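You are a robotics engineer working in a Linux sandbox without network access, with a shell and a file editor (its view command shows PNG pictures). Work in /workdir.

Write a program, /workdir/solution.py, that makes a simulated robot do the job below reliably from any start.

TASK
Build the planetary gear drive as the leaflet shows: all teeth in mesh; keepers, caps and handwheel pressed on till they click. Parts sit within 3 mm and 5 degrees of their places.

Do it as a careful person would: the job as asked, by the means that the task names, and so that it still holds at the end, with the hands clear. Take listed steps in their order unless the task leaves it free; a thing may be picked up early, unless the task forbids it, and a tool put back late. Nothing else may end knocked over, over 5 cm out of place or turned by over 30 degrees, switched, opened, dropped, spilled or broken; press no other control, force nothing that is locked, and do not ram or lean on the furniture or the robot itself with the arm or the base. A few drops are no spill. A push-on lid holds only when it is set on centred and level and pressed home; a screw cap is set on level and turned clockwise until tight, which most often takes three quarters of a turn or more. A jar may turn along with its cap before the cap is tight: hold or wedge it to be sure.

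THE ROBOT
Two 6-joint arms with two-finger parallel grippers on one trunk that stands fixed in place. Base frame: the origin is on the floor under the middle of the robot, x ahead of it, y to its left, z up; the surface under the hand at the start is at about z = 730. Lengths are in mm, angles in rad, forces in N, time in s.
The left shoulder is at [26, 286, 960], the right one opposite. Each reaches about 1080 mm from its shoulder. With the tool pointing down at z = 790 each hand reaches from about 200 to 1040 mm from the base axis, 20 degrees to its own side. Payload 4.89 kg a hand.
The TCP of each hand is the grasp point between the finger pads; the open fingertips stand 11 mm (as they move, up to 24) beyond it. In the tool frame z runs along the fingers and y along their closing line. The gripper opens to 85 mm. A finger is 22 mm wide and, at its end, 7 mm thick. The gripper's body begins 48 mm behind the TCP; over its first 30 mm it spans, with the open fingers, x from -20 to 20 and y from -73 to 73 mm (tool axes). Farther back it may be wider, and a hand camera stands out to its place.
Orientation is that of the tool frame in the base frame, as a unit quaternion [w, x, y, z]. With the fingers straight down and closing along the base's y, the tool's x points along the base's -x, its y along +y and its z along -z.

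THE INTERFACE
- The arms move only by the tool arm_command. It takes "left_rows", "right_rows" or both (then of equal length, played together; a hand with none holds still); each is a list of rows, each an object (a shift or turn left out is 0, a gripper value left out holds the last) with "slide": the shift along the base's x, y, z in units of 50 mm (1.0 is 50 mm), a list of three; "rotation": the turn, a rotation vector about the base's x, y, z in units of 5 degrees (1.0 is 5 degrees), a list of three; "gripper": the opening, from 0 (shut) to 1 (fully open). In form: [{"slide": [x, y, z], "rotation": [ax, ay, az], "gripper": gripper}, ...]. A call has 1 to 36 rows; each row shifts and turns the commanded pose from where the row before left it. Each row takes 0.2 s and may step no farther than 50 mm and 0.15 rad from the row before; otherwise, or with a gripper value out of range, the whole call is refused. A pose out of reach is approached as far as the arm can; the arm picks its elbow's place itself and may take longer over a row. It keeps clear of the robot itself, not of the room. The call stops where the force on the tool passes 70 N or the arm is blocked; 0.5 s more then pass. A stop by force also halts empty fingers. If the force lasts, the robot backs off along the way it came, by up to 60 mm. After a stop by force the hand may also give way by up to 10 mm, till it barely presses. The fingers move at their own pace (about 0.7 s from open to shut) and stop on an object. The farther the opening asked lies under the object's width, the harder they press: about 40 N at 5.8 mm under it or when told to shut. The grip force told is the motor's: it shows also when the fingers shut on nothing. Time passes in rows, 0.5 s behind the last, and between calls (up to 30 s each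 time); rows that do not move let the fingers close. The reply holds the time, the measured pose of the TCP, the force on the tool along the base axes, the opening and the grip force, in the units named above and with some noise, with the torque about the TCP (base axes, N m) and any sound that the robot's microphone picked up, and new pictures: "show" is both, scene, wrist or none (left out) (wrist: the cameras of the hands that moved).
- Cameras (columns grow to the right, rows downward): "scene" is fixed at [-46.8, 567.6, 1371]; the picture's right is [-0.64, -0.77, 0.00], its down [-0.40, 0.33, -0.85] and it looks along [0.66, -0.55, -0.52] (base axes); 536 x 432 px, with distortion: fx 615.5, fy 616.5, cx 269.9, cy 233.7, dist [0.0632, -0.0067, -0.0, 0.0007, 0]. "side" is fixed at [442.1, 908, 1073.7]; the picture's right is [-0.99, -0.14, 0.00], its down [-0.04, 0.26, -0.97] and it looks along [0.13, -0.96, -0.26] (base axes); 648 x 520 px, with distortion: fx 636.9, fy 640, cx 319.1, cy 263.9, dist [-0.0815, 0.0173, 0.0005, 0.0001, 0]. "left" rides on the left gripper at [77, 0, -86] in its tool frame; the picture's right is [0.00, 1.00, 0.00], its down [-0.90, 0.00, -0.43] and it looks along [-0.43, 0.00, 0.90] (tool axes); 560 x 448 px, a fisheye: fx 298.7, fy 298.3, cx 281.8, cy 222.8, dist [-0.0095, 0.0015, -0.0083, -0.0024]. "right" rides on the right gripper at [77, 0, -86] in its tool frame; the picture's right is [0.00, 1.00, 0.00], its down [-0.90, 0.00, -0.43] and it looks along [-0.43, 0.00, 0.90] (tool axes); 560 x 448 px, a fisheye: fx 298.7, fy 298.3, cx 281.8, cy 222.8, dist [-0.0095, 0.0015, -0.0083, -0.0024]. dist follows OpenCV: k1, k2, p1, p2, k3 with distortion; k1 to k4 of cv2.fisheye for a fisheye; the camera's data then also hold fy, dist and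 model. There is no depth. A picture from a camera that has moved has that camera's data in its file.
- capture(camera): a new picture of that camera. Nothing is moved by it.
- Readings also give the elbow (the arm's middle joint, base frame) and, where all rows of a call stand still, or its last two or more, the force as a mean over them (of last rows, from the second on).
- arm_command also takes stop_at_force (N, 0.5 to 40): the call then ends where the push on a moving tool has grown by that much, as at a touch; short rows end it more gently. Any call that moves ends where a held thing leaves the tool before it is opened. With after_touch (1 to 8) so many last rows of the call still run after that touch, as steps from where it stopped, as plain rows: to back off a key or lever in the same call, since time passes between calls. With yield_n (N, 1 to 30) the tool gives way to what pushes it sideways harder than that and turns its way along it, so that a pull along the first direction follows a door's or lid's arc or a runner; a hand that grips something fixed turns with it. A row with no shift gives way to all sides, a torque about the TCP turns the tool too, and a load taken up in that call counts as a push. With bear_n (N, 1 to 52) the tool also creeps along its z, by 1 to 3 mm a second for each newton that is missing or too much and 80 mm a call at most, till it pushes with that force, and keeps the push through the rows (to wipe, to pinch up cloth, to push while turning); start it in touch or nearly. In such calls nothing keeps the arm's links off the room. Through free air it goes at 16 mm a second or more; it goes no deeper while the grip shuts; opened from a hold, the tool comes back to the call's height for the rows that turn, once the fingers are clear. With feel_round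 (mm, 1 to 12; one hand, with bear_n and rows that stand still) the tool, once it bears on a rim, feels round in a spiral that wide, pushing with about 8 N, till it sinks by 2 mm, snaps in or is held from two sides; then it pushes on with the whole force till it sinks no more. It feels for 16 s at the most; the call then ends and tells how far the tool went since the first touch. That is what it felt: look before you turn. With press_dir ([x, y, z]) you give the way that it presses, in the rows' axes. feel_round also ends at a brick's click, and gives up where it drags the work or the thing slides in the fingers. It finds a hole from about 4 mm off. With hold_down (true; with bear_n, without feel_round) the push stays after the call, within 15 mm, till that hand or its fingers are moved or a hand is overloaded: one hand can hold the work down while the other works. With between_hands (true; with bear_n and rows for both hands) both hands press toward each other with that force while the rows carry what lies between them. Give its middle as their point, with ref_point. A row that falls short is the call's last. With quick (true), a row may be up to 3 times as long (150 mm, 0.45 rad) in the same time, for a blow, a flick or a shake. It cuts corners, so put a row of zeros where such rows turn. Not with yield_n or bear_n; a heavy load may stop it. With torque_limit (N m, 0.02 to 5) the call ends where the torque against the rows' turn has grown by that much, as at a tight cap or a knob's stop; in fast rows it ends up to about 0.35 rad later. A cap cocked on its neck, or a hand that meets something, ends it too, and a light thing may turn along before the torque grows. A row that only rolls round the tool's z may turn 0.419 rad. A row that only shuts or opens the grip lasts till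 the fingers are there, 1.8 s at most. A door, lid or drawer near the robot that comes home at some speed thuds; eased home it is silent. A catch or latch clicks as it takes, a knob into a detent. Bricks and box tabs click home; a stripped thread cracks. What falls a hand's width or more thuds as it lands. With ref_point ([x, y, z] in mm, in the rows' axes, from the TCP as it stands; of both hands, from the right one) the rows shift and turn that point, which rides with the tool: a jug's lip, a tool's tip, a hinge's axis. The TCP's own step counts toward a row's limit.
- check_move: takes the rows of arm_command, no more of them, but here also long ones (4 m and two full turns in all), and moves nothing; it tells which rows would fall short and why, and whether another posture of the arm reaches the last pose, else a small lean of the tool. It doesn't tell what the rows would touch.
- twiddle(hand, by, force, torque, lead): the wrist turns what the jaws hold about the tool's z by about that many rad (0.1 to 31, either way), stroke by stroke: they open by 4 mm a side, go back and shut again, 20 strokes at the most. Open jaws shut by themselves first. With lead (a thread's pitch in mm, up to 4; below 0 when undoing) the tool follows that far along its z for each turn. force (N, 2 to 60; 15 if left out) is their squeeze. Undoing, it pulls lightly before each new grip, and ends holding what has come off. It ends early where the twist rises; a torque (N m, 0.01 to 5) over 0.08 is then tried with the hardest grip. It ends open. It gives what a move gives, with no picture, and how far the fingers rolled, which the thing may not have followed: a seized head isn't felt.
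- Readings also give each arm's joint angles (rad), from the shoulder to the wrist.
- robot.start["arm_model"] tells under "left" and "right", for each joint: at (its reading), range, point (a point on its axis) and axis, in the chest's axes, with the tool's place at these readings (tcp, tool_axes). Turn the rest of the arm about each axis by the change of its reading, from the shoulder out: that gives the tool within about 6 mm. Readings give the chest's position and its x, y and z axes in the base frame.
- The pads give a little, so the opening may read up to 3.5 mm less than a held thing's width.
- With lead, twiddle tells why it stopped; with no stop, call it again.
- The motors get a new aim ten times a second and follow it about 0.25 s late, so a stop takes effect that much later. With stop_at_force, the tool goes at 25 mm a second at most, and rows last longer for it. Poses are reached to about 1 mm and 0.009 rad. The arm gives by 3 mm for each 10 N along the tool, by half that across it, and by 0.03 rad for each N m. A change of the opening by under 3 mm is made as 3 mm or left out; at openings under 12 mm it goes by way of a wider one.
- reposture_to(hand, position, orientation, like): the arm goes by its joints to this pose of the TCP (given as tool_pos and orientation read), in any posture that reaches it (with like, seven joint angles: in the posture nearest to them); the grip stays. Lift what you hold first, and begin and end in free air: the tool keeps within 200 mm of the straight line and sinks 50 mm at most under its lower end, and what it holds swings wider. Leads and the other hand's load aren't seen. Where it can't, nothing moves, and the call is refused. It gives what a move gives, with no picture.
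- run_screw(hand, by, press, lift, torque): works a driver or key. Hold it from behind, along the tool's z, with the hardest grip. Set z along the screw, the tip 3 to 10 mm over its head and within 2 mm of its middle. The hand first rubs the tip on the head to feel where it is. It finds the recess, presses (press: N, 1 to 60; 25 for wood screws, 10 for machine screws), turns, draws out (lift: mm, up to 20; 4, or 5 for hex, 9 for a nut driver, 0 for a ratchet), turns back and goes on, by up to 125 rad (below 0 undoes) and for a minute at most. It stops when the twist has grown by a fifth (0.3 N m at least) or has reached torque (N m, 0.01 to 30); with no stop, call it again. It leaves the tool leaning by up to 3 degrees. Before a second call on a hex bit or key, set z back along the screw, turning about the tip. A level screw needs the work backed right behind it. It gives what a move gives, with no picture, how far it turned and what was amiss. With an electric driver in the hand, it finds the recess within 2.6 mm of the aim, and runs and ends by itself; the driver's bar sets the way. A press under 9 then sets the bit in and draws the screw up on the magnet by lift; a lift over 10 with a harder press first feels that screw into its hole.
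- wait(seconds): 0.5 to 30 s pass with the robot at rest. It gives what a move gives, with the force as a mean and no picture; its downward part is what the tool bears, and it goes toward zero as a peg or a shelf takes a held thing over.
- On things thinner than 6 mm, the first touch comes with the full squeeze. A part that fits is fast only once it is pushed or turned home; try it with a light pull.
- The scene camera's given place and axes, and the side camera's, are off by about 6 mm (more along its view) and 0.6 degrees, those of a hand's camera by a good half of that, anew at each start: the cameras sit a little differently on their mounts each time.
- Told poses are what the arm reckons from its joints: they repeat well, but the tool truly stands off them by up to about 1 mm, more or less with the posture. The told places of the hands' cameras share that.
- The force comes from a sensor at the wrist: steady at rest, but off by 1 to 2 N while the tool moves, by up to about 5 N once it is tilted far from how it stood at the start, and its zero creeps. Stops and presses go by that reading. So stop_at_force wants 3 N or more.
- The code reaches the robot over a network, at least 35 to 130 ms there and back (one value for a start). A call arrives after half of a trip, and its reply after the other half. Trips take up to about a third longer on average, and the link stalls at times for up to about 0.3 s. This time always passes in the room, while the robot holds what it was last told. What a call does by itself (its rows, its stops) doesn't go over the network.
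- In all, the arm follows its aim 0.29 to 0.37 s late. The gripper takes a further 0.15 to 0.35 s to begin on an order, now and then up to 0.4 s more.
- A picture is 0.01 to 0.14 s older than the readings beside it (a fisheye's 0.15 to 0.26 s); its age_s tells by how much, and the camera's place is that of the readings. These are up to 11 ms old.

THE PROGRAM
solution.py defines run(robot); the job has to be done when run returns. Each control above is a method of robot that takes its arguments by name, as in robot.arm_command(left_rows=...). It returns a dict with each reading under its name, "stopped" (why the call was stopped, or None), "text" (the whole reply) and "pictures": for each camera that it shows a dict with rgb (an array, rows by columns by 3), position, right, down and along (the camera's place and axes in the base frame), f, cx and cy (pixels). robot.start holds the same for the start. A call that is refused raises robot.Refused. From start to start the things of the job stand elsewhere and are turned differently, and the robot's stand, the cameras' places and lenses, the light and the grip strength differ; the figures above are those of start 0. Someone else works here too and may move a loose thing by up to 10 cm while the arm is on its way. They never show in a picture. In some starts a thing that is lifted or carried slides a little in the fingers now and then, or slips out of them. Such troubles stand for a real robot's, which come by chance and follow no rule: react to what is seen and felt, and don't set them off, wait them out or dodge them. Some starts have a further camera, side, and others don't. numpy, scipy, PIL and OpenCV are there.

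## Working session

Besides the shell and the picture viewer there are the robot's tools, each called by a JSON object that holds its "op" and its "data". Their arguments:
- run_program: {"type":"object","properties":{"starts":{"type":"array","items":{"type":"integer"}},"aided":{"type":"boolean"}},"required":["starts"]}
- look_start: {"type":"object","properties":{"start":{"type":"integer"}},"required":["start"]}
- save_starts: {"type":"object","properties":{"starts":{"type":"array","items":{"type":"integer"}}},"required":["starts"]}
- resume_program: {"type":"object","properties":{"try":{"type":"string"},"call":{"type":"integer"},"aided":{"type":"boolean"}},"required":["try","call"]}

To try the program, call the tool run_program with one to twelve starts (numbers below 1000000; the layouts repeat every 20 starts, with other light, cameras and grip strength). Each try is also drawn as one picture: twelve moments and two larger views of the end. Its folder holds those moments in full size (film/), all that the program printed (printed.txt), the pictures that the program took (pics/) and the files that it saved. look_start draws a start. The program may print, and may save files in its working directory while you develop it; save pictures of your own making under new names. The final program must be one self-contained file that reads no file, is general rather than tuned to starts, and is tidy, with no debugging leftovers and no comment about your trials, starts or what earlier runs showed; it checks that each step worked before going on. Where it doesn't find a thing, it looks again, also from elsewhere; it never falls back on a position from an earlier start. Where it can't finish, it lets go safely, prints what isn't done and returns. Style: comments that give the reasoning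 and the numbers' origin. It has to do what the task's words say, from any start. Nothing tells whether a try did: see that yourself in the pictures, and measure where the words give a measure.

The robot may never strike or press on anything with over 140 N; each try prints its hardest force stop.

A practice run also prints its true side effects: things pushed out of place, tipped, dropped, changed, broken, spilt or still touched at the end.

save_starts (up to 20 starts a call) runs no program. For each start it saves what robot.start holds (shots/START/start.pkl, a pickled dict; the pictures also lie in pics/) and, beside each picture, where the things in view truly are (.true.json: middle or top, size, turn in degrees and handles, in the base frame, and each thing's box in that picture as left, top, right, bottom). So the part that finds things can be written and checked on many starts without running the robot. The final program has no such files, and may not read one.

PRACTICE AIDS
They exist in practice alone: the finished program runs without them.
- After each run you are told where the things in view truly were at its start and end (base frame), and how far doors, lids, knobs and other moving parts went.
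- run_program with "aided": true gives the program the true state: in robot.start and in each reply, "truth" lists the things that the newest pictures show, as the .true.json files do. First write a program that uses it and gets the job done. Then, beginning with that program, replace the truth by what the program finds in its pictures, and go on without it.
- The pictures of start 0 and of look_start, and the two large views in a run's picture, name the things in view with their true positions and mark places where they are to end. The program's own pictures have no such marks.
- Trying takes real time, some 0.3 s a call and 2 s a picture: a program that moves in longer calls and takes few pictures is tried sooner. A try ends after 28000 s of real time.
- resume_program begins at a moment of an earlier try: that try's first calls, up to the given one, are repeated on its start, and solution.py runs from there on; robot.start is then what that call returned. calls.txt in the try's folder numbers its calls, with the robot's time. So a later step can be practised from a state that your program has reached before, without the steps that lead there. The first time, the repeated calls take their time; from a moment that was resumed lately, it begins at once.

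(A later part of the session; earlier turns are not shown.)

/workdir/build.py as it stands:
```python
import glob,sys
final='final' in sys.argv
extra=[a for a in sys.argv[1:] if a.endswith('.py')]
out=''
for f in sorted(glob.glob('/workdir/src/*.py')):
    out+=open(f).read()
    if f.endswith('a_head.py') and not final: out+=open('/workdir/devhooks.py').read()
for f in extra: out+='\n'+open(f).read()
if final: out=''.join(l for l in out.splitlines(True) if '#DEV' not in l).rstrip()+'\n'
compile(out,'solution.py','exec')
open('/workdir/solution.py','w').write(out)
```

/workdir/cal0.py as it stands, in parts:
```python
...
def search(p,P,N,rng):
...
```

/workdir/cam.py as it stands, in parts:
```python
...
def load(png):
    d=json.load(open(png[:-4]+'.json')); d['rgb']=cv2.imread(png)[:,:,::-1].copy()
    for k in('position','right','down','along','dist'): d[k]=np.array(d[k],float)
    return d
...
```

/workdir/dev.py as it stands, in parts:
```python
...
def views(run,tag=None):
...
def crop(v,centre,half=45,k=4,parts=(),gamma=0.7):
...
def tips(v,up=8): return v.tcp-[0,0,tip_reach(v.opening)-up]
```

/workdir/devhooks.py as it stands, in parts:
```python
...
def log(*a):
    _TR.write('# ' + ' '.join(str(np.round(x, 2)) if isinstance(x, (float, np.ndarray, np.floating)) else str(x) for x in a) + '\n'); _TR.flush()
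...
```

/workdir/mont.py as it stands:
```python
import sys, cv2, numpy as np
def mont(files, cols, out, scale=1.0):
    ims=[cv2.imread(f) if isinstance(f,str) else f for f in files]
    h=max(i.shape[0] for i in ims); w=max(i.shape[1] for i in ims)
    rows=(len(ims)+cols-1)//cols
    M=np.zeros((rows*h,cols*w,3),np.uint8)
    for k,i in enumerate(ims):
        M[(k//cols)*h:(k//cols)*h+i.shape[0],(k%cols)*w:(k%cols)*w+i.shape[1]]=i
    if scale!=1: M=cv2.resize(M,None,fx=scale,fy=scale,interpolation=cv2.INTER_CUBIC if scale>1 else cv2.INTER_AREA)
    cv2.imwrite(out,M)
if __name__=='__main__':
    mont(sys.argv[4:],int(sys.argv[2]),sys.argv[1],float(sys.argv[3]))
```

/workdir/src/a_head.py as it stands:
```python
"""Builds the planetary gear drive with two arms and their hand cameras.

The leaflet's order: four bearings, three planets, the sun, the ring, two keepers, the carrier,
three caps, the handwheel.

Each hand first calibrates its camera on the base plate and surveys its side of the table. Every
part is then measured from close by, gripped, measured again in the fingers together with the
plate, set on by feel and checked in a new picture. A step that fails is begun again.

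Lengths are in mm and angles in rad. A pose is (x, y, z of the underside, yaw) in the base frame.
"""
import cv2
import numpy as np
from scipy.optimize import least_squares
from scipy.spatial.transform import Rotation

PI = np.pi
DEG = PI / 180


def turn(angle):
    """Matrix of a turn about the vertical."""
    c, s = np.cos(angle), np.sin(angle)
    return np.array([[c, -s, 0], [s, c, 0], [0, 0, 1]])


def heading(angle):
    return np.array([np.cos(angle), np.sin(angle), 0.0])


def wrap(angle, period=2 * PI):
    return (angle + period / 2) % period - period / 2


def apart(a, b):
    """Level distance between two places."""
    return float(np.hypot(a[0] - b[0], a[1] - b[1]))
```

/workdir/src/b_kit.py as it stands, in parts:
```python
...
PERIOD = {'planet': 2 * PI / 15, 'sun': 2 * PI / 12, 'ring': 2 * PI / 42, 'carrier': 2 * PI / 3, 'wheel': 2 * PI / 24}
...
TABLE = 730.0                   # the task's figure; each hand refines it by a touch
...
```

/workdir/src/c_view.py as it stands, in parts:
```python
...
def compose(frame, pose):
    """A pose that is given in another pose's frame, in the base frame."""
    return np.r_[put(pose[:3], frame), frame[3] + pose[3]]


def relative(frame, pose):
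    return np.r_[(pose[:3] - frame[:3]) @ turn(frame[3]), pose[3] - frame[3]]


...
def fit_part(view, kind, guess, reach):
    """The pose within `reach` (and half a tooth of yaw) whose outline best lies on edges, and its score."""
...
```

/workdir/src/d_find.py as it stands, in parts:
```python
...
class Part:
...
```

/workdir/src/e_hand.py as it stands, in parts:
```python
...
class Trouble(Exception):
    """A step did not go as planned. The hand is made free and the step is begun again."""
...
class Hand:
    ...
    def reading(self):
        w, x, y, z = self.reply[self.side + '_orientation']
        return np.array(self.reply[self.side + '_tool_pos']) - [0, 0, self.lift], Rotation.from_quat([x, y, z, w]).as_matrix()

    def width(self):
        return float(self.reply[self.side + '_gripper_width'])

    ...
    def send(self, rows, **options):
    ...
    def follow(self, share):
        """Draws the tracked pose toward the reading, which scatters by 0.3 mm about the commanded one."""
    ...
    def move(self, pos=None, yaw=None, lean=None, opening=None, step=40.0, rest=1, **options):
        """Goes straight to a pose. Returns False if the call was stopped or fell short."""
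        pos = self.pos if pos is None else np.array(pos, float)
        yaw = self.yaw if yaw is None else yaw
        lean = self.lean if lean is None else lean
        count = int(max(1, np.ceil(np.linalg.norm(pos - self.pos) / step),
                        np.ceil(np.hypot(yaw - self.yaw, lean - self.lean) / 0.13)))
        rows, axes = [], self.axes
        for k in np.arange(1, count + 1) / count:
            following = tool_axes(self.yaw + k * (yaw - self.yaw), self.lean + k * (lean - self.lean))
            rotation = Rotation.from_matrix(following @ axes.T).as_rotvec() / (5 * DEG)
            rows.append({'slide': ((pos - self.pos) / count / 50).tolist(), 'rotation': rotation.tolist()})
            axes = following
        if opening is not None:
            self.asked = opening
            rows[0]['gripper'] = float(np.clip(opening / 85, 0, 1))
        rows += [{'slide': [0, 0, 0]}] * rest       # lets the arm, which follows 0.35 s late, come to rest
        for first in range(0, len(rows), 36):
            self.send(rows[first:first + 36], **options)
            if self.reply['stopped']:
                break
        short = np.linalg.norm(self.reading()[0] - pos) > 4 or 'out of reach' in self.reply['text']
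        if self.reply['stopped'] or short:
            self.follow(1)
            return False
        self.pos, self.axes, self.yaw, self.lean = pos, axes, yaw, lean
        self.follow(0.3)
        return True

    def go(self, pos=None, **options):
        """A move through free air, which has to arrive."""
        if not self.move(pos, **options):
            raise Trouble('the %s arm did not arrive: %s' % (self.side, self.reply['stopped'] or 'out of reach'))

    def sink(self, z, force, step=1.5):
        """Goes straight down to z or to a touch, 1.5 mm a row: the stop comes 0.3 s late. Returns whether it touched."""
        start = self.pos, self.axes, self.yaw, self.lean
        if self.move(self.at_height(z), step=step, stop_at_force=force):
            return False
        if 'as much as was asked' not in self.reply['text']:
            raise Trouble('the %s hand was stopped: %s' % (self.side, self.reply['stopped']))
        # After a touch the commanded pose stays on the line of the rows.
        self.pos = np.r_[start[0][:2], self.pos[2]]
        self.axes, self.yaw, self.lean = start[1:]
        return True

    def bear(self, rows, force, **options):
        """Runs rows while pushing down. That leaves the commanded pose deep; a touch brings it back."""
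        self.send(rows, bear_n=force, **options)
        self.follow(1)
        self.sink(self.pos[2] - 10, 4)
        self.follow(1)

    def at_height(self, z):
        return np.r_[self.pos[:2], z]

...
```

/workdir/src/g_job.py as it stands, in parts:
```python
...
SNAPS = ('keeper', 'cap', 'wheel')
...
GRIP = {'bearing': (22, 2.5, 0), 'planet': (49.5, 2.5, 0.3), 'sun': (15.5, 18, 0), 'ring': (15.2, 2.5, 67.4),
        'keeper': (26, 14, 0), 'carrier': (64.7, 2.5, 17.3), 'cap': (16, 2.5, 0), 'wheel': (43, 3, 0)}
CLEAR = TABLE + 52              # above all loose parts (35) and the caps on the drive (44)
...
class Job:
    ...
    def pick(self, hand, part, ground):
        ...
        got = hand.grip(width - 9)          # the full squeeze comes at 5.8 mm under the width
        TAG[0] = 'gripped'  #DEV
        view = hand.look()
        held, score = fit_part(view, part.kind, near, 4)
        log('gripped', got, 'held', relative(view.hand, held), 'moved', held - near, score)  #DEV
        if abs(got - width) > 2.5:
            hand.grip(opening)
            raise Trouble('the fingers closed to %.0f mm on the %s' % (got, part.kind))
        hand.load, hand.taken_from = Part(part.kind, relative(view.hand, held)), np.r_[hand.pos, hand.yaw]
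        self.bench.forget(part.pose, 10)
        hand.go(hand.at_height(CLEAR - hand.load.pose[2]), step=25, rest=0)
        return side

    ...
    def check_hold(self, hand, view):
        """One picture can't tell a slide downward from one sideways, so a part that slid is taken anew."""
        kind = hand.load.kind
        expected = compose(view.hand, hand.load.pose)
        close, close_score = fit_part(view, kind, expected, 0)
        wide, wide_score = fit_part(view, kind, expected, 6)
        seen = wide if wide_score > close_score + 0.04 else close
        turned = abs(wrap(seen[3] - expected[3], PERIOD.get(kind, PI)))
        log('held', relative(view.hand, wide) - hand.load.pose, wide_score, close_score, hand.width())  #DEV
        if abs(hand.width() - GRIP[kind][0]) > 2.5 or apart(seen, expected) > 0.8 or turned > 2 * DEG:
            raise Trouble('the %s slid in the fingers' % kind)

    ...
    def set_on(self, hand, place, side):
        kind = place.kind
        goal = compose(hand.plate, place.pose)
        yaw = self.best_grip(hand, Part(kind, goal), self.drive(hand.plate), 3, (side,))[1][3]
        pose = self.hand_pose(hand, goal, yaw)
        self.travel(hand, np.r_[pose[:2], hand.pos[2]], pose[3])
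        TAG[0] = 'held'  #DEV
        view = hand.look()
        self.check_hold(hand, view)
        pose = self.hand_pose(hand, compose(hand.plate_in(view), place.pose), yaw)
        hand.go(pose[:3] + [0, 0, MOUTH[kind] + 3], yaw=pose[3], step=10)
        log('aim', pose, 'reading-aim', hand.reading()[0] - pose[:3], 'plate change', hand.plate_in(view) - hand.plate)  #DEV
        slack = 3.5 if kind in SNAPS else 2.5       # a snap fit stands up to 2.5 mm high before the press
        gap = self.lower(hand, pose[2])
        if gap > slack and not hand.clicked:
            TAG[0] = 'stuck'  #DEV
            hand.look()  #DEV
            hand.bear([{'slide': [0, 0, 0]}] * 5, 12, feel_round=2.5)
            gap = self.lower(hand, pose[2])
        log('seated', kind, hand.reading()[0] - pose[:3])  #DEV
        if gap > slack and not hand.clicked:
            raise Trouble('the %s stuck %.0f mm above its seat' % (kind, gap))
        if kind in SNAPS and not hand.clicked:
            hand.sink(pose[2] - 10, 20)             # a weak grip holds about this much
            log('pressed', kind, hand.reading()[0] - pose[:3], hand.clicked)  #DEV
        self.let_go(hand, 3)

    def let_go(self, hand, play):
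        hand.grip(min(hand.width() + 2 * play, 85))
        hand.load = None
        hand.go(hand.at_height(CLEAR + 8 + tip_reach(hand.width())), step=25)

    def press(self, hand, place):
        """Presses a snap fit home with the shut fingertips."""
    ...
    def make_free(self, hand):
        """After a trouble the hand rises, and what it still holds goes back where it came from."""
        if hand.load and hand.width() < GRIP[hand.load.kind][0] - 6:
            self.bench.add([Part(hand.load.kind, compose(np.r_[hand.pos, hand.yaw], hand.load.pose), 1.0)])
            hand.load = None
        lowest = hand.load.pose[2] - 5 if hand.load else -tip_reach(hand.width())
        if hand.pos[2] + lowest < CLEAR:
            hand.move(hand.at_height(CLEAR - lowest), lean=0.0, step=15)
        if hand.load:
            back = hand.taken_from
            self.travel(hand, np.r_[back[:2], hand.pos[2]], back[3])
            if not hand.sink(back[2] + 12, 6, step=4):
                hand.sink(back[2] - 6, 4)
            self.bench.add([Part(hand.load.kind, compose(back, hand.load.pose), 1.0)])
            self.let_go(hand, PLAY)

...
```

```bash
cd /workdir && python3 - <<'EOF'
s=open('src/e_hand.py').read()
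a=s.index("        short = np.linalg.norm"); b=s.index("    def bear(")
s=s[:a]+'''        if self.reply['stopped']:
            return False
        self.pos, self.axes, self.yaw, self.lean = pos, axes, yaw, lean
        return True

    def fail(self):
        """Lets the arm come to rest after a stop, takes up its pose anew and reports the trouble."""
        reason = self.reply['stopped'] or 'it fell short'
        self.send([{'slide': [0, 0, 0]}] * 4)
        self.follow(1)
        raise Trouble('the %s arm: %s' % (self.side, reason))

    def go(self, pos=None, **options):
        """A move through free air, which has to arrive."""
        if not self.move(pos, **options) or np.linalg.norm(self.reading()[0] - self.pos) > 4:
            self.fail()
        self.follow(0.3)

    def sink(self, z, force, step=1.5):
        """Goes straight down to z or to a touch, 1.5 mm a row: the stop comes 0.3 s late. Returns whether it touched."""
        if self.move(self.at_height(z), step=step, stop_at_force=force):
            return False
        if 'as much as was asked' not in self.reply['stopped']:
            self.fail()
        # After a touch the commanded pose stays on the line of the rows.
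        self.pos = self.at_height(self.reading()[0][2])
        return True

'''+s[b:]
s=s.replace("Returns False if the call was stopped or fell short.","Returns False if the call was stopped.")
open('src/e_hand.py','w').write(s)
s=open('src/g_job.py').read()
s=s.replace('''        if kind in SNAPS and not hand.clicked:
            hand.sink(pose[2] - 10, 20) ''','''        hand.taken_from = None                      # from here on it stays, whatever happens
        if kind in SNAPS and not hand.clicked:
            hand.sink(pose[2] - 20, 20) ''')
s=s.replace('''            hand.load = None
        lowest =''','''            hand.load = None
        if hand.load and (hand.clicked or hand.taken_from is None):     # a pull on it would lift the whole plate
            self.let_go(hand, 3)
        lowest =''')
s=s.replace("hand.move(hand.at_height(CLEAR - lowest), lean=0.0, step=15)","hand.go(hand.at_height(CLEAR - lowest), lean=0.0, step=15)")
open('src/g_job.py','w').write(s)
EOF
python3 build.py; for r in 3 7 9; do grep -B14 -A12 "slid in" runs/012_start$r/trace.txt | grep -E "^# (grip|held|TROUBLE|hover)|view|heard" | cut -c1-200; echo; done; grep -h "as much as was asked" runs/012_start3/trace.txt | head -1; grep -n "stopped" devhooks.py
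```

```text
   view 27
# hover bearing [ 655.34 -129.19  730.      0.  ] near-over [-0.36  0.36  0.    0.  ] 0.62
   view 28
# gripped 22.0 held [ -0.38   0.28 -26.36   0.  ] moved [ 0.   -0.31  0.    0.  ] 0.54
# grip bearing 1 [624.91   9.12 764.7   -0.  ] merit 5.0
   view 29
# held [-2.07  0.15  0.    0.  ] 0.51 0.28 22.0
# TROUBLE the bearing slid in the fingers
   view 30
   view 31

   view 52
# hover planet [361.74 105.12 730.    -0.21] near-over [-0.27  0.34  0.    0.  ] 0.58
   view 53
# gripped 49.7 held [  1.07   0.03 -23.79  -0.12] moved [ 0.4   0.    0.   -0.02] 0.47
# grip planet 1 [554.46  45.32 761.5   -0.31] merit 4.69
   view 54
# held [ 7.53 -0.13  0.   -0.05] 0.44 0.14 49.3
# TROUBLE the planet slid in the fingers
   view 55
   view 56
   view 98
# hover cap [ 555.83 -244.33  730.      0.  ] near-over [ 0.13 -0.67  0.    0.  ] 0.65
   view 99
# gripped 15.8 held [ -0.41   0.13 -25.05   0.  ] moved [-0.25  0.25  0.    0.  ] 0.49
# grip cap 1 [554.73  45.35 787.39   0.  ] merit 4.14
   view 100
# held [-6.42 -0.42  0.    0.  ] 0.3 0.29 15.8
# TROUBLE the cap slid in the fingers
   view 101
   view 102

   view 89
# hover cap [ 470.26 -279.84  730.      0.  ] near-over [ 0.54 -0.54  0.    0.  ] 0.64
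   view 90
# gripped 16.0 held [ -0.38  -0.11 -25.23  -0.  ] moved [0.17 0.3  0.   0.  ] 0.5
# grip cap 1 [665.92  10.03 787.39  -0.  ] merit 4.14
   view 91
# held [0.93 0.05 0.   0.  ] 0.55 0.55 16.0
# TROUBLE the cap slid in the fingers
   view 92
   view 93

4 t10 l n12 {'stop_at_force': 4} pos[568.3 -46.  761.1] yaw0 F[-0.2, 0.6, 1.0] M[-0.07, -0.02, 0.04] w30.1 g0 stopped in row 9 (left hand): the force on the tool changed by as much as was asked; the commanded pose now lies on the row's line, as far along as the tool got
```

```bash
cd /workdir && cat > t_sl.py <<'EOF'
from dev import *
ims=[[],[]]
for run,n,kind in (('012_start3',28,'bearing'),('012_start7',53,'planet'),('012_start7',99,'cap'),('012_start9',90,'cap')):
    V=views(run); a,b=V[n],V[n+1]
    p,s=fit_part(a,kind,np.r_[a.tcp[:2],TABLE,0],4); rel=relative(a.hand,p)
    ims[0].append(crop(a,tips(a),60,4,[Part(kind,p)])); ims[1].append(crop(b,tips(b),60,4,[Part(kind,compose(b.hand,rel))]))
mont(ims[0]+ims[1],4,'v/a.png')
EOF
python3 t_sl.py; grep -n "def mont" -A12 mont.py | head -5; python3 - <<'EOF'
import re
print([l for l in open('/workdir/runs/012_start3/calls.txt')][:6])
EOF
```

```text
2:def mont(files, cols, out, scale=1.0):
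3-    ims=[cv2.imread(f) if isinstance(f,str) else f for f in files]
4-    h=max(i.shape[0] for i in ims); w=max(i.shape[1] for i in ims)
5-    rows=(len(ims)+cols-1)//cols
6-    M=np.zeros((rows*h,cols*w,3),np.uint8)
['1 2.8 s arm_command\n', '2 5.7 s arm_command\n', '3 7.9 s arm_command\n', '4 10.2 s arm_command\n', '5 11.3 s arm_command\n', '6 13.3 s arm_command\n']
```

View /workdir/v/a.png

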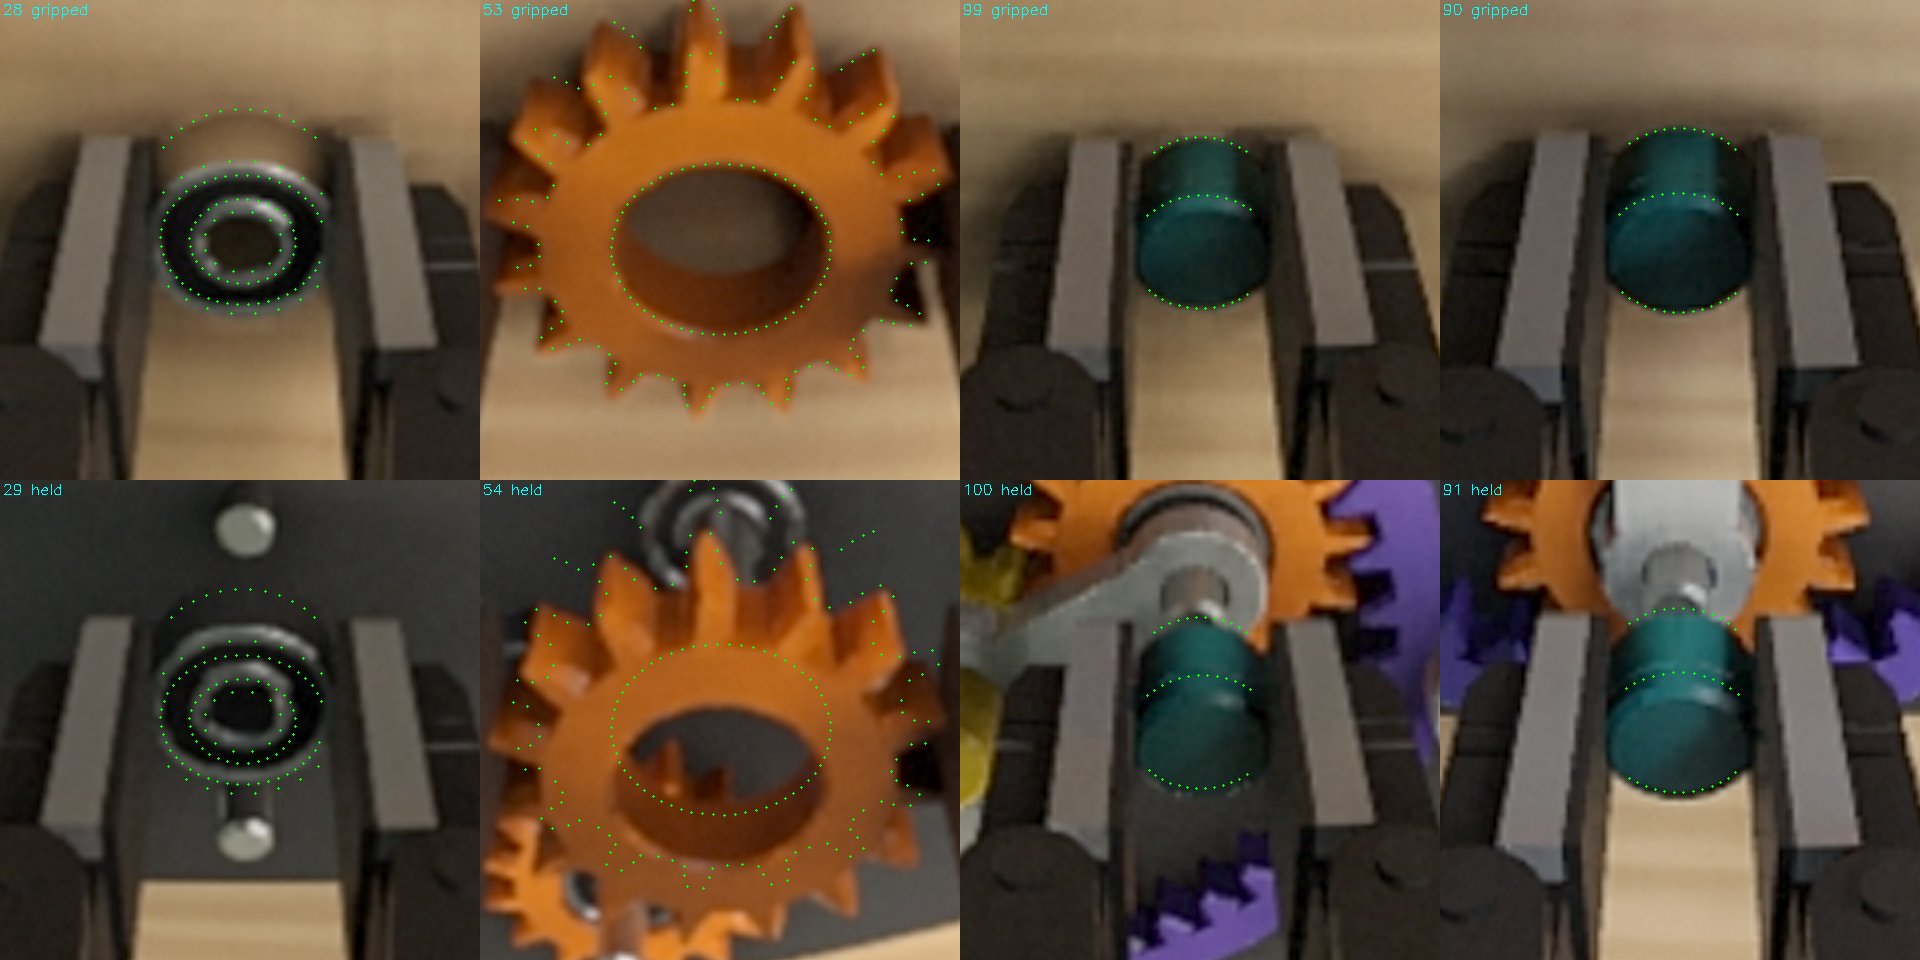

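```bash
cd /workdir && cat > t_held.py <<'EOF'
from dev import *
import re
R={}
for run in sys.argv[1:]:
    V=views(run); kind=None
    for line in open(f'runs/{run}/trace.txt'):
        if line.startswith('   view'): n=int(line.split()[1])
        elif line.startswith('# hover'): kind=line.split()[2]
        elif line.startswith('# gripped'):
            rel=np.array(re.search(r'held \[(.*?)\]',line)[1].split(),float); g=V[n]
        elif line.startswith('# held'):
            v=V[n]; e=compose(v.hand,rel)
            c,cs=fit_part(v,kind,e,0); w,ws=fit_part(v,kind,e,6)
            R.setdefault(kind,[]).append((relative(v.hand,c)-rel,cs,relative(v.hand,w)-rel,ws,run,n))
for k,L in R.items():
    print(k,'close dx',np.array([l[0][0] for l in L]).round(1),'dy max',max(abs(l[0][1]) for l in L).round(1))
    print('     wide:',[(l[2][:2].round(1).tolist(),round(l[3]-l[1],2),l[4][-2:],l[5]) for l in L if np.hypot(*l[2][:2])>.8])
EOF
python3 t_held.py 012_start{3,5,6,7,9,11} 011_start{1,2,4}
```

```text
bearing close dx [ 0.2  0.1 -0.1 -0.2  0.2 -0.   0.3  0.   0.2  0.  -0.1  0.1  0.2 -0.  -0.1  0.   0.2 -0.1  0.2  0.  -0.1  0.   0.2  0.1  0.3  0.1 -0.1 -0.   0.1  0.   0.1 -0.   0.2 -0.1  0.  -0.   0. ] dy max 0.3
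     wide: [([-2.1, 0.2], 0.23, 't3', 29)]
planet close dx [ 0.2 -0.1  0.1 -0.   0.1  0.2  0.2 -0.   0.3  0.1  0.2 -0.3  0.2 -0.2 -0.2  0.5  0.1 -0.1  0.3  0.2 -0.2  0.2 -0.  -0.2  0.6 -0.2  0.1  0.1] dy max 0.8
     wide: [([7.5, -0.1], 0.3, 't7', 54)]
sun close dx [-0.4 -0.1 -0.2 -0.2 -0.4 -0.1 -0.3 -0.2 -0.2] dy max 0.4
     wide: []
ring close dx [ 0.   0.1  0.1  0.1 -0.1 -0.1  0.   0.1 -0.1] dy max 0.5
     wide: []
keeper close dx [-0.2  0.2  0.4  0.1 -0.   0.1  0.2 -0.  -0.6  0.   0.2  0.1 -0.  -0.1  0.  -0.1  0.1  0.1] dy max 0.4
     wide: []
carrier close dx [-0.1  0.1  0.1 -0.2 -0.   0.1 -0.6  0.2 -0.1] dy max 0.2
     wide: []
cap close dx [ 0.1 -0.  -0.2  0.1 -0.  -0.1 -0.   0.1 -0.1  0.   0.9 -0.2 -0.2  0.9  0.   0.  -0.1  0.2  0.   0.  -0.2 -0.  -0.2  0.1 -0.1 -0.   0.1 -0.2 -0.2] dy max 0.4
     wide: [([-6.4, -0.5], 0.01, 't7', 100), ([0.9, 0.0], -0.0, 't9', 91)]
wheel close dx [-0.  -0.  -0.   0.1  0.1  0.   0.   0.1  0.1  0.   0.  -0.   0.   0.  -0.   0.2  0.6  0.9] dy max 0.8
     wide: []
```

```bash
cd /workdir && python3 - <<'EOF'
s=open('src/g_job.py').read()
a=s.index("        close, close_score = fit_part"); b=s.index("            raise Trouble('the %s slid")
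s=s[:a]+'''        close_score = fit_part(view, kind, expected, 0)[1]
        wide, wide_score = fit_part(view, kind, expected, 6)
        shifted = apart(wide, expected) > 1.2 or abs(wrap(wide[3] - expected[3], PERIOD.get(kind, PI))) > 2 * DEG
        log('held', relative(view.hand, wide) - hand.load.pose, wide_score, close_score, hand.width())  #DEV
        if (abs(hand.width() - GRIP[kind][0]) > 2.5 or close_score < 0.5 * hand.load.quality
                or (shifted and wide_score > close_score + 0.04)):
'''+s[b:]
s=s.replace("Part(part.kind, relative(view.hand, held)), np.r_","Part(part.kind, relative(view.hand, held), score), np.r_")
open('src/g_job.py','w').write(s)
EOF
python3 build.py; rm -rf runs/00[2-6]* runs/008* runs/009* runs/010*; ls runs
```

```text
007_start10
007_start15
007_start2
007_start6
007_start8
011_start1
011_start2
011_start3
011_start4
011_start5
011_start6
012_start11
012_start3
012_start5
012_start6
012_start7
012_start9
```

{"op": "run_program", "data": {"starts": [11,12,13,14,16,17]}}

```text
start 11: the program ran to its end; ended at 630 s after 338 calls; force stops 0; side effects: none; picture: runs/013_start11/film.png
truly, at the start (base frame, mm): ball bearing middle [813.0, -283.0, 735.0], turned -147.0 degrees; ball bearing middle [741.0, -212.0, 735.0], turned -21.0 degrees; ball bearing middle [698.0, -134.0, 735.0], turned 90.0 degrees; ball bearing middle [495.0, -115.0, 735.0], turned -60.0 degrees; planet gear middle [638.0, 336.0, 736.0], turned 119.0 degrees; planet gear middle [630.0, 221.0, 736.0], turned 135.0 degrees; planet gear middle [393.0, 141.0, 736.0], turned 142.0 degrees; sun gear middle [801.0, 45.0, 747.0], turned -141.0 degrees; ring gear middle [776.0, 306.0, 736.0], turned 0.0 degrees; planet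 carrier middle [778.0, -129.0, 735.0], turned 9.0 degrees; pin cap middle [563.0, -234.0, 736.0], turned -106.0 degrees; pin cap middle [520.0, 0.0, 736.0], turned -83.0 degrees; pin cap middle [747.0, -385.0, 736.0], turned 48.0 degrees; ribbed handwheel middle [726.0, -311.0, 738.0], turned -93.0 degrees; ring keeper middle [609.0, -154.0, 740.0], turned 37.0 degrees; ring keeper middle [427.0, -394.0, 740.0], turned -85.0 degrees
truly, at the end (base frame, mm): ball bearing middle [606.0, -24.0, 743.0], turned -136.0 degrees; ball bearing middle [605.0, 46.0, 743.0], turned -31.0 degrees; ball bearing middle [666.0, 11.0, 743.0], turned 142.0 degrees; ball bearing middle [626.0, 11.0, 743.0], turned -61.0 degrees; planet gear middle [605.0, -25.0, 744.0], turned 144.0 degrees; planet gear middle [605.0, 45.0, 744.0], turned 119.0 degrees; planet gear middle [666.0, 11.0, 744.0], turned 143.0 degrees; sun gear middle [626.0, 11.0, 755.0], turned -149.0 degrees; ring gear middle [626.0, 10.0, 744.0], turned -26.0 degrees; planet carrier middle [621.0, 19.0, 754.0], turned 30.0 degrees; pin cap middle [666.0, 11.0, 767.0], turned -107.0 degrees; pin cap middle [605.0, 46.0, 767.0], turned -83.0 degrees; pin cap middle [605.0, -24.0, 767.0], turned 48.0 degrees; ribbed handwheel middle [626.0, 11.0, 770.0], turned -92.0 degrees; ring keeper middle [625.0, 94.0, 749.0], turned 37.0 degrees; ring keeper middle [626.0, -72.0, 749.0], turned -85.0 degrees
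The drive is built.

start 12: the program ran to its end; ended at 653 s after 332 calls; force stops 0; side effects: none; picture: runs/013_start12/film.png
truly, at the start (base frame, mm): ball bearing middle [498.0, -294.0, 735.0], turned -103.0 degrees; ball bearing middle [755.0, -190.0, 735.0], turned -170.0 degrees; ball bearing middle [388.0, -226.0, 735.0], turned -68.0 degrees; ball bearing middle [585.0, -162.0, 735.0], turned 98.0 degrees; planet gear middle [441.0, 21.0, 736.0], turned 103.0 degrees; planet gear middle [448.0, 210.0, 736.0], turned -140.0 degrees; planet gear middle [546.0, 231.0, 736.0], turned -52.0 degrees; sun gear middle [487.0, 372.0, 747.0], turned -93.0 degrees; ring gear middle [705.0, 246.0, 736.0], turned -86.0 degrees; planet carrier middle [735.0, -277.0, 735.0], turned -13.0 degrees; pin cap middle [547.0, -360.0, 736.0], turned 148.0 degrees; pin cap middle [440.0, -104.0, 736.0], turned 94.0 degrees; pin cap middle [764.0, -9.0, 736.0], turned -59.0 degrees; ribbed handwheel middle [721.0, 60.0, 738.0], turned -143.0 degrees; ring keeper middle [486.0, -211.0, 740.0], turned -93.0 degrees; ring keeper middle [726.0, -59.0, 740.0], turned -5.0 degrees
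truly, at the end (base frame, mm): ball bearing middle [574.0, 9.0, 743.0], turned -102.0 degrees; ball bearing middle [554.0, -26.0, 743.0], turned -161.0 degrees; ball bearing middle [554.0, 45.0, 743.0], turned -78.0 degrees; ball bearing middle [615.0, 9.0, 743.0], turned 99.0 degrees; planet gear middle [615.0, 10.0, 744.0], turned 97.0 degrees; planet gear middle [554.0, 45.0, 744.0], turned -168.0 degrees; planet gear middle [554.0, -26.0, 744.0], turned -25.0 degrees; sun gear middle [574.0, 9.0, 755.0], turned -90.0 degrees; ring gear middle [574.0, 10.0, 744.0], turned -112.0 degrees; planet carrier middle [570.0, 18.0, 754.0], turned 30.0 degrees; pin cap middle [554.0, -26.0, 767.0], turned 147.0 degrees; pin cap middle [615.0, 10.0, 767.0], turned 94.0 degrees; pin cap middle [554.0, 45.0, 767.0], turned -60.0 degrees; ribbed handwheel middle [574.0, 9.0, 770.0], turned -137.0 degrees; ring keeper middle [575.0, -73.0, 749.0], turned -93.0 degrees; ring keeper middle [575.0, 93.0, 749.0], turned -6.0 degrees
The drive is built.

start 13: the program ran to its end; ended at 617 s after 330 calls; force stops 0; side effects: none; picture: runs/013_start13/film.png
truly, at the start (base frame, mm): ball bearing middle [618.0, -189.0, 735.0], turned 110.0 degrees; ball bearing middle [427.0, -319.0, 735.0], turned -34.0 degrees; ball bearing middle [520.0, -299.0, 735.0], turned -60.0 degrees; ball bearing middle [598.0, -241.0, 735.0], turned 150.0 degrees; planet gear middle [576.0, 178.0, 736.0], turned -84.0 degrees; planet gear middle [337.0, 141.0, 736.0], turned 9.0 degrees; planet gear middle [500.0, 247.0, 736.0], turned 25.0 degrees; sun gear middle [431.0, 48.0, 747.0], turned 150.0 degrees; ring gear middle [704.0, 238.0, 736.0], turned 96.0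 degrees; planet carrier middle [670.0, -349.0, 735.0], turned -53.0 degrees; pin cap middle [427.0, -126.0, 736.0], turned 38.0 degrees; pin cap middle [814.0, -49.0, 736.0], turned -82.0 degrees; pin cap middle [615.0, -129.0, 736.0], turned -24.0 degrees; ribbed handwheel middle [784.0, 23.0, 738.0], turned -86.0 degrees; ring keeper middle [510.0, 56.0, 740.0], turned 90.0 degrees; ring keeper middle [743.0, -110.0, 740.0], turned -71.0 degrees
truly, at the end (base frame, mm): ball bearing middle [605.0, 45.0, 743.0], turned 101.0 degrees; ball bearing middle [666.0, 10.0, 743.0], turned -34.0 degrees; ball bearing middle [626.0, 10.0, 743.0], turned -60.0 degrees; ball bearing middle [605.0, -25.0, 743.0], turned 160.0 degrees; planet gear middle [605.0, 45.0, 744.0], turned -96.0 degrees; planet gear middle [666.0, 10.0, 744.0], turned -1.0 degrees; planet gear middle [605.0, -25.0, 744.0], turned 47.0 degrees; sun gear middle [626.0, 10.0, 755.0], turned 150.0 degrees; ring gear middle [626.0, 10.0, 744.0], turned 68.0 degrees; planet carrier middle [635.0, 10.0, 754.0], turned -90.0 degrees; pin cap middle [605.0, 45.0, 767.0], turned 38.0 degrees; pin cap middle [605.0, -25.0, 767.0], turned -82.0 degrees; pin cap middle [666.0, 10.0, 767.0], turned -24.0 degrees; ribbed handwheel middle [626.0, 10.0, 770.0], turned -92.0 degrees; ring keeper middle [625.0, -73.0, 749.0], turned 90.0 degrees; ring keeper middle [625.0, 93.0, 749.0], turned -72.0 degrees
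The drive is built.

start 14: the program ran to its end; ended at 596 s after 341 calls; force stops 0; side effects: none; picture: runs/013_start14/film.png
truly, at the start (base frame, mm): ball bearing middle [463.0, -27.0, 735.0], turned -77.0 degrees; ball bearing middle [800.0, -167.0, 735.0], turned -106.0 degrees; ball bearing middle [635.0, -237.0, 735.0], turned 179.0 degrees; ball bearing middle [549.0, -151.0, 735.0], turned -159.0 degrees; planet gear middle [549.0, 262.0, 736.0], turned -107.0 degrees; planet gear middle [397.0, 83.0, 736.0], turned 32.0 degrees; planet gear middle [503.0, 39.0, 736.0], turned 98.0 degrees; sun gear middle [700.0, 354.0, 747.0], turned -19.0 degrees; ring gear middle [690.0, 215.0, 736.0], turned 2.0 degrees; planet carrier middle [745.0, -260.0, 735.0], turned -81.0 degrees; pin cap middle [463.0, -162.0, 736.0], turned 45.0 degrees; pin cap middle [634.0, -170.0, 736.0], turned 84.0 degrees; pin cap middle [543.0, -288.0, 736.0], turned 114.0 degrees; ribbed handwheel middle [607.0, -309.0, 738.0], turned -121.0 degrees; ring keeper middle [419.0, -88.0, 740.0], turned 106.0 degrees; ring keeper middle [773.0, -67.0, 740.0], turned -72.0 degrees
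truly, at the end (base frame, mm): ball bearing middle [626.0, 9.0, 743.0], turned -79.0 degrees; ball bearing middle [605.0, -26.0, 743.0], turned -96.0 degrees; ball bearing middle [666.0, 10.0, 743.0], turned -178.0 degrees; ball bearing middle [605.0, 45.0, 743.0], turned -169.0 degrees; planet gear middle [667.0, 9.0, 744.0], turned -96.0 degrees; planet gear middle [606.0, -26.0, 744.0], turned 48.0 degrees; planet gear middle [606.0, 45.0, 744.0], turned 70.0 degrees; sun gear middle [626.0, 9.0, 755.0], turned -30.0 degrees; ring gear middle [626.0, 10.0, 744.0], turned -26.0 degrees; planet carrier middle [636.0, 9.0, 754.0], turned -90.0 degrees; pin cap middle [605.0, 45.0, 767.0], turned 46.0 degrees; pin cap middle [666.0, 10.0, 767.0], turned 84.0 degrees; pin cap middle [605.0, -26.0, 767.0], turned 114.0 degrees; ribbed handwheel middle [626.0, 9.0, 770.0], turned -121.0 degrees; ring keeper middle [625.0, 93.0, 749.0], turned 105.0 degrees; ring keeper middle [626.0, -73.0, 749.0], turned -72.0 degrees
The drive is built.

start 16: the program ran to its end; ended at 634 s after 340 calls; force stops 0; side effects: none; picture: runs/013_start16/film.png
truly, at the start (base frame, mm): ball bearing middle [528.0, -259.0, 735.0], turned 151.0 degrees; ball bearing middle [629.0, -203.0, 735.0], turned 158.0 degrees; ball bearing middle [764.0, -208.0, 735.0], turned 82.0 degrees; ball bearing middle [508.0, -145.0, 735.0], turned 133.0 degrees; planet gear middle [619.0, 118.0, 736.0], turned -81.0 degrees; planet gear middle [465.0, 1.0, 736.0], turned -180.0 degrees; planet gear middle [534.0, -2.0, 736.0], turned 176.0 degrees; sun gear middle [548.0, 183.0, 747.0], turned -24.0 degrees; ring gear middle [797.0, 239.0, 736.0], turned 1.0 degrees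; planet carrier middle [819.0, -325.0, 735.0], turned -79.0 degrees; pin cap middle [820.0, -197.0, 736.0], turned -152.0 degrees; pin cap middle [787.0, -52.0, 736.0], turned -146.0 degrees; pin cap middle [564.0, -88.0, 736.0], turned -34.0 degrees; ribbed handwheel middle [619.0, -278.0, 738.0], turned 1.0 degrees; ring keeper middle [572.0, -335.0, 740.0], turned -157.0 degrees; ring keeper middle [836.0, -124.0, 740.0], turned 80.0 degrees
truly, at the end (base frame, mm): ball bearing middle [716.0, -40.0, 743.0], turned 151.0 degrees; ball bearing middle [655.0, -75.0, 743.0], turned 168.0 degrees; ball bearing middle [655.0, -5.0, 743.0], turned 71.0 degrees; ball bearing middle [675.0, -40.0, 743.0], turned 132.0 degrees; planet gear middle [716.0, -40.0, 744.0], turned -96.0 degrees; planet gear middle [655.0, -75.0, 744.0], turned -144.0 degrees; planet gear middle [655.0, -5.0, 744.0], turned 145.0 degrees; sun gear middle [675.0, -39.0, 755.0], turned -31.0 degrees; ring gear middle [675.0, -40.0, 744.0], turned 26.0 degrees; planet carrier middle [685.0, -40.0, 754.0], turned -90.0 degrees; pin cap middle [655.0, -5.0, 767.0], turned -152.0 degrees; pin cap middle [655.0, -75.0, 767.0], turned -146.0 degrees; pin cap middle [716.0, -40.0, 767.0], turned -35.0 degrees; ribbed handwheel middle [675.0, -39.0, 770.0], turned -2.0 degrees; ring keeper middle [675.0, 43.0, 749.0], turned -157.0 degrees; ring keeper middle [675.0, -123.0, 749.0], turned 79.0 degrees
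The drive is built.

start 17: the program ran to its end; ended at 666 s after 372 calls; force stops 0; side effects: none; picture: runs/013_start17/film.png
truly, at the start (base frame, mm): ball bearing middle [632.0, -156.0, 735.0], turned -110.0 degrees; ball bearing middle [514.0, 37.0, 735.0], turned 32.0 degrees; ball bearing middle [504.0, -65.0, 735.0], turned 81.0 degrees; ball bearing middle [534.0, -304.0, 735.0], turned -45.0 degrees; planet gear middle [849.0, 18.0, 736.0], turned -103.0 degrees; planet gear middle [598.0, 289.0, 736.0], turned -86.0 degrees; planet gear middle [451.0, 177.0, 736.0], turned -131.0 degrees; sun gear middle [596.0, 372.0, 747.0], turned -176.0 degrees; ring gear middle [793.0, 226.0, 736.0], turned -96.0 degrees; planet carrier middle [744.0, -305.0, 735.0], turned -92.0 degrees; pin cap middle [562.0, -187.0, 736.0], turned -96.0 degrees; pin cap middle [507.0, -364.0, 736.0], turned 173.0 degrees; pin cap middle [467.0, -95.0, 736.0], turned 5.0 degrees; ribbed handwheel middle [581.0, -246.0, 738.0], turned -80.0 degrees; ring keeper middle [794.0, -126.0, 740.0], turned 72.0 degrees; ring keeper middle [651.0, -249.0, 740.0], turned -117.0 degrees
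truly, at the end (base frame, mm): ball bearing middle [655.0, -26.0, 743.0], turned -101.0 degrees; ball bearing middle [655.0, 45.0, 743.0], turned 22.0 degrees; ball bearing middle [716.0, 10.0, 743.0], turned 81.0 degrees; ball bearing middle [675.0, 10.0, 743.0], turned -47.0 degrees; planet gear middle [655.0, 44.0, 744.0], turned -120.0 degrees; planet gear middle [655.0, -26.0, 744.0], turned -96.0 degrees; planet gear middle [716.0, 9.0, 744.0], turned -121.0 degrees; sun gear middle [675.0, 10.0, 755.0], turned -179.0 degrees; ring gear middle [675.0, 10.0, 744.0], turned -68.0 degrees; planet carrier middle [685.0, 9.0, 754.0], turned -90.0 degrees; pin cap middle [655.0, -25.0, 767.0], turned -96.0 degrees; pin cap middle [655.0, 45.0, 767.0], turned 173.0 degrees; pin cap middle [716.0, 10.0, 767.0], turned 5.0 degrees; ribbed handwheel middle [675.0, 10.0, 770.0], turned -76.0 degrees; ring keeper middle [675.0, 93.0, 749.0], turned 72.0 degrees; ring keeper middle [675.0, -73.0, 749.0], turned -118.0 degrees
Step 5: the left arm: stopped in row 7 (left hand): the held thing left the tool; the commanded pose is now the measured one.
Step 8: the sun slid in the fingers.
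The drive is built.
```

```bash
cd /workdir && ls runs/013_start17/film | head -20; grep -B12 -A22 "TROUBLE the left arm" runs/013_start17/trace.txt | cut -c1-250
```

```text
00_0s.png
01_22s.png
02_62s.png
03_86s.png
04_113s.png
05_165s.png
06_212s.png
07_294s.png
08_362s.png
09_448s.png
10_622s.png
11_666s.png
   view 47
# hover planet [598.52 289.59 730.    -0.24] near-over [-0.15  0.12  0.    0.01] 0.63
137 t264 l n1  pos[598.6  289.8  801.29] yaw4 F[-0.1, 0.0, -0.1] M[0.01, 0.0, 0.01] w62.1 g0 
138 t267 l n13 {'stop_at_force': 6} pos[598.4  289.6  754.09] yaw4 F[0.5, 0.0, 0.3] M[-0.01, 0.07, 0.0] w62.1 g0 
139 t269 l n1  pos[598.4  289.6  754.09] yaw4 F[0.3, -0.3, 0.5] M[0.03, 0.04, 0.0] w49.6 g26 
140 t270 l n1  pos[598.4  289.6  754.09] yaw4 F[0.3, -0.1, 0.7] M[0.0, 0.05, 0.0] w49.6 g27 
   view 48
# gripped 49.6 held [ -0.01   0.45 -24.46  -0.32] moved [ 0.13  0.35  0.   -0.02] 0.53
141 t271 l n3  pos[598.2  289.7  807.39] yaw4 F[0.0, -0.1, -0.5] M[0.01, 0.02, 0.0] w49.6 g26 
# grip planet -1 [716.24   9.57 761.5   -0.11] merit 4.89
142 t273 l n9  pos[691.2   69.4  807.19] yaw4 F[-0.1, 0.5, -0.8] M[-0.08, 0.0, -0.03] w38.8 g0 stopped in row 7 (left hand): the held thing left the tool; the commanded pose is now the measured one
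143 t274 l n4  pos[691.3   69.   807.39] yaw4 F[0.1, 0.7, 0.2] M[-0.11, 0.02, -0.01] w41.7 g0 
# TROUBLE the left arm: stopped in row 7 (left hand): the held thing left the tool; the commanded pose is now the measured one
144 t275 l n1  pos[691.3   69.   807.39] yaw-3 F[-0.1, 0.6, -0.2] M[-0.1, 0.0, -0.01] w41.7 g0 
   view 49
145 t277 l n3  pos[716.4   10.1  827.49] yaw-3 F[-0.1, 0.3, 0.0] M[-0.06, 0.02, -0.01] w84.8 g0 
146 t278 l n1  pos[716.4   10.   827.49] yaw0 F[0.0, 0.5, 0.2] M[-0.09, 0.03, -0.02] w84.8 g0 
   view 50
# after planet [-0.14 -0.05  0.   -0.09] 0.21 0.0
147 t280 l n4  pos[768.2   68.8  868.89] yaw0 F[-0.2, -0.1, -0.5] M[0.0, -0.03, -0.04] w84.8 g0 
148 t280 l n1  pos[768.2   68.9  868.89] yaw0 F[-0.3, -0.1, -0.3] M[0.01, -0.06, -0.03] w84.8 g0 
   view 51
# NOT AT [691.31  69.45 782.93  -0.38]
149 t284 l n8  pos[528.2  177.8  868.99] yaw0 F[0.3, -0.3, -0.2] M[0.04, 0.06, -0.01] w84.8 g0 
150 t285 l n1  pos[528.4  177.7  868.79] yaw0 F[0.0, 0.0, -0.1] M[0.02, 0.02, 0.0] w84.8 g0 
   view 52
# grip planet 1 [451.88 178.21 753.5   -0.08] merit 4.92
151 t287 l n4  pos[451.7  178.   800.19] yaw0 F[0.5, 0.1, -0.1] M[-0.01, 0.08, -0.01] w62.1 g0 
152 t288 l n1  pos[451.8  178.1  800.29] yaw-5 F[0.2, 0.2, 0.0] M[-0.01, 0.04, -0.01] w62.1 g0 
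   view 53
# hover planet [451.85 177.91 730.    -0.19] near-over [-0.49  0.    0.    0.  ] 0.59
153 t289 l n1  pos[451.8  178.1  800.29] yaw-5 F[0.5, 0.3, 0.1] M[-0.04, 0.08, 0.0] w62.1 g0 
154 t292 l n13 {'stop_at_force': 6} pos[451.7  178.5  753.29] yaw-5 F[0.0, -0.1, 0.1] M[0.01, 0.02, 0.01] w62.1 g0 
155 t294 l n1  pos[451.7  178.4  753.29] yaw-5 F[0.0, -0.1, 0.1] M[0.0, 0.02, 0.01] w49.6 g27 
156 t295 l n1  pos[451.7  178.4  753.29] yaw-5 F[-0.1, 0.1, 0.1] M[-0.03, 0.0, 0.01] w49.6 g27 
```

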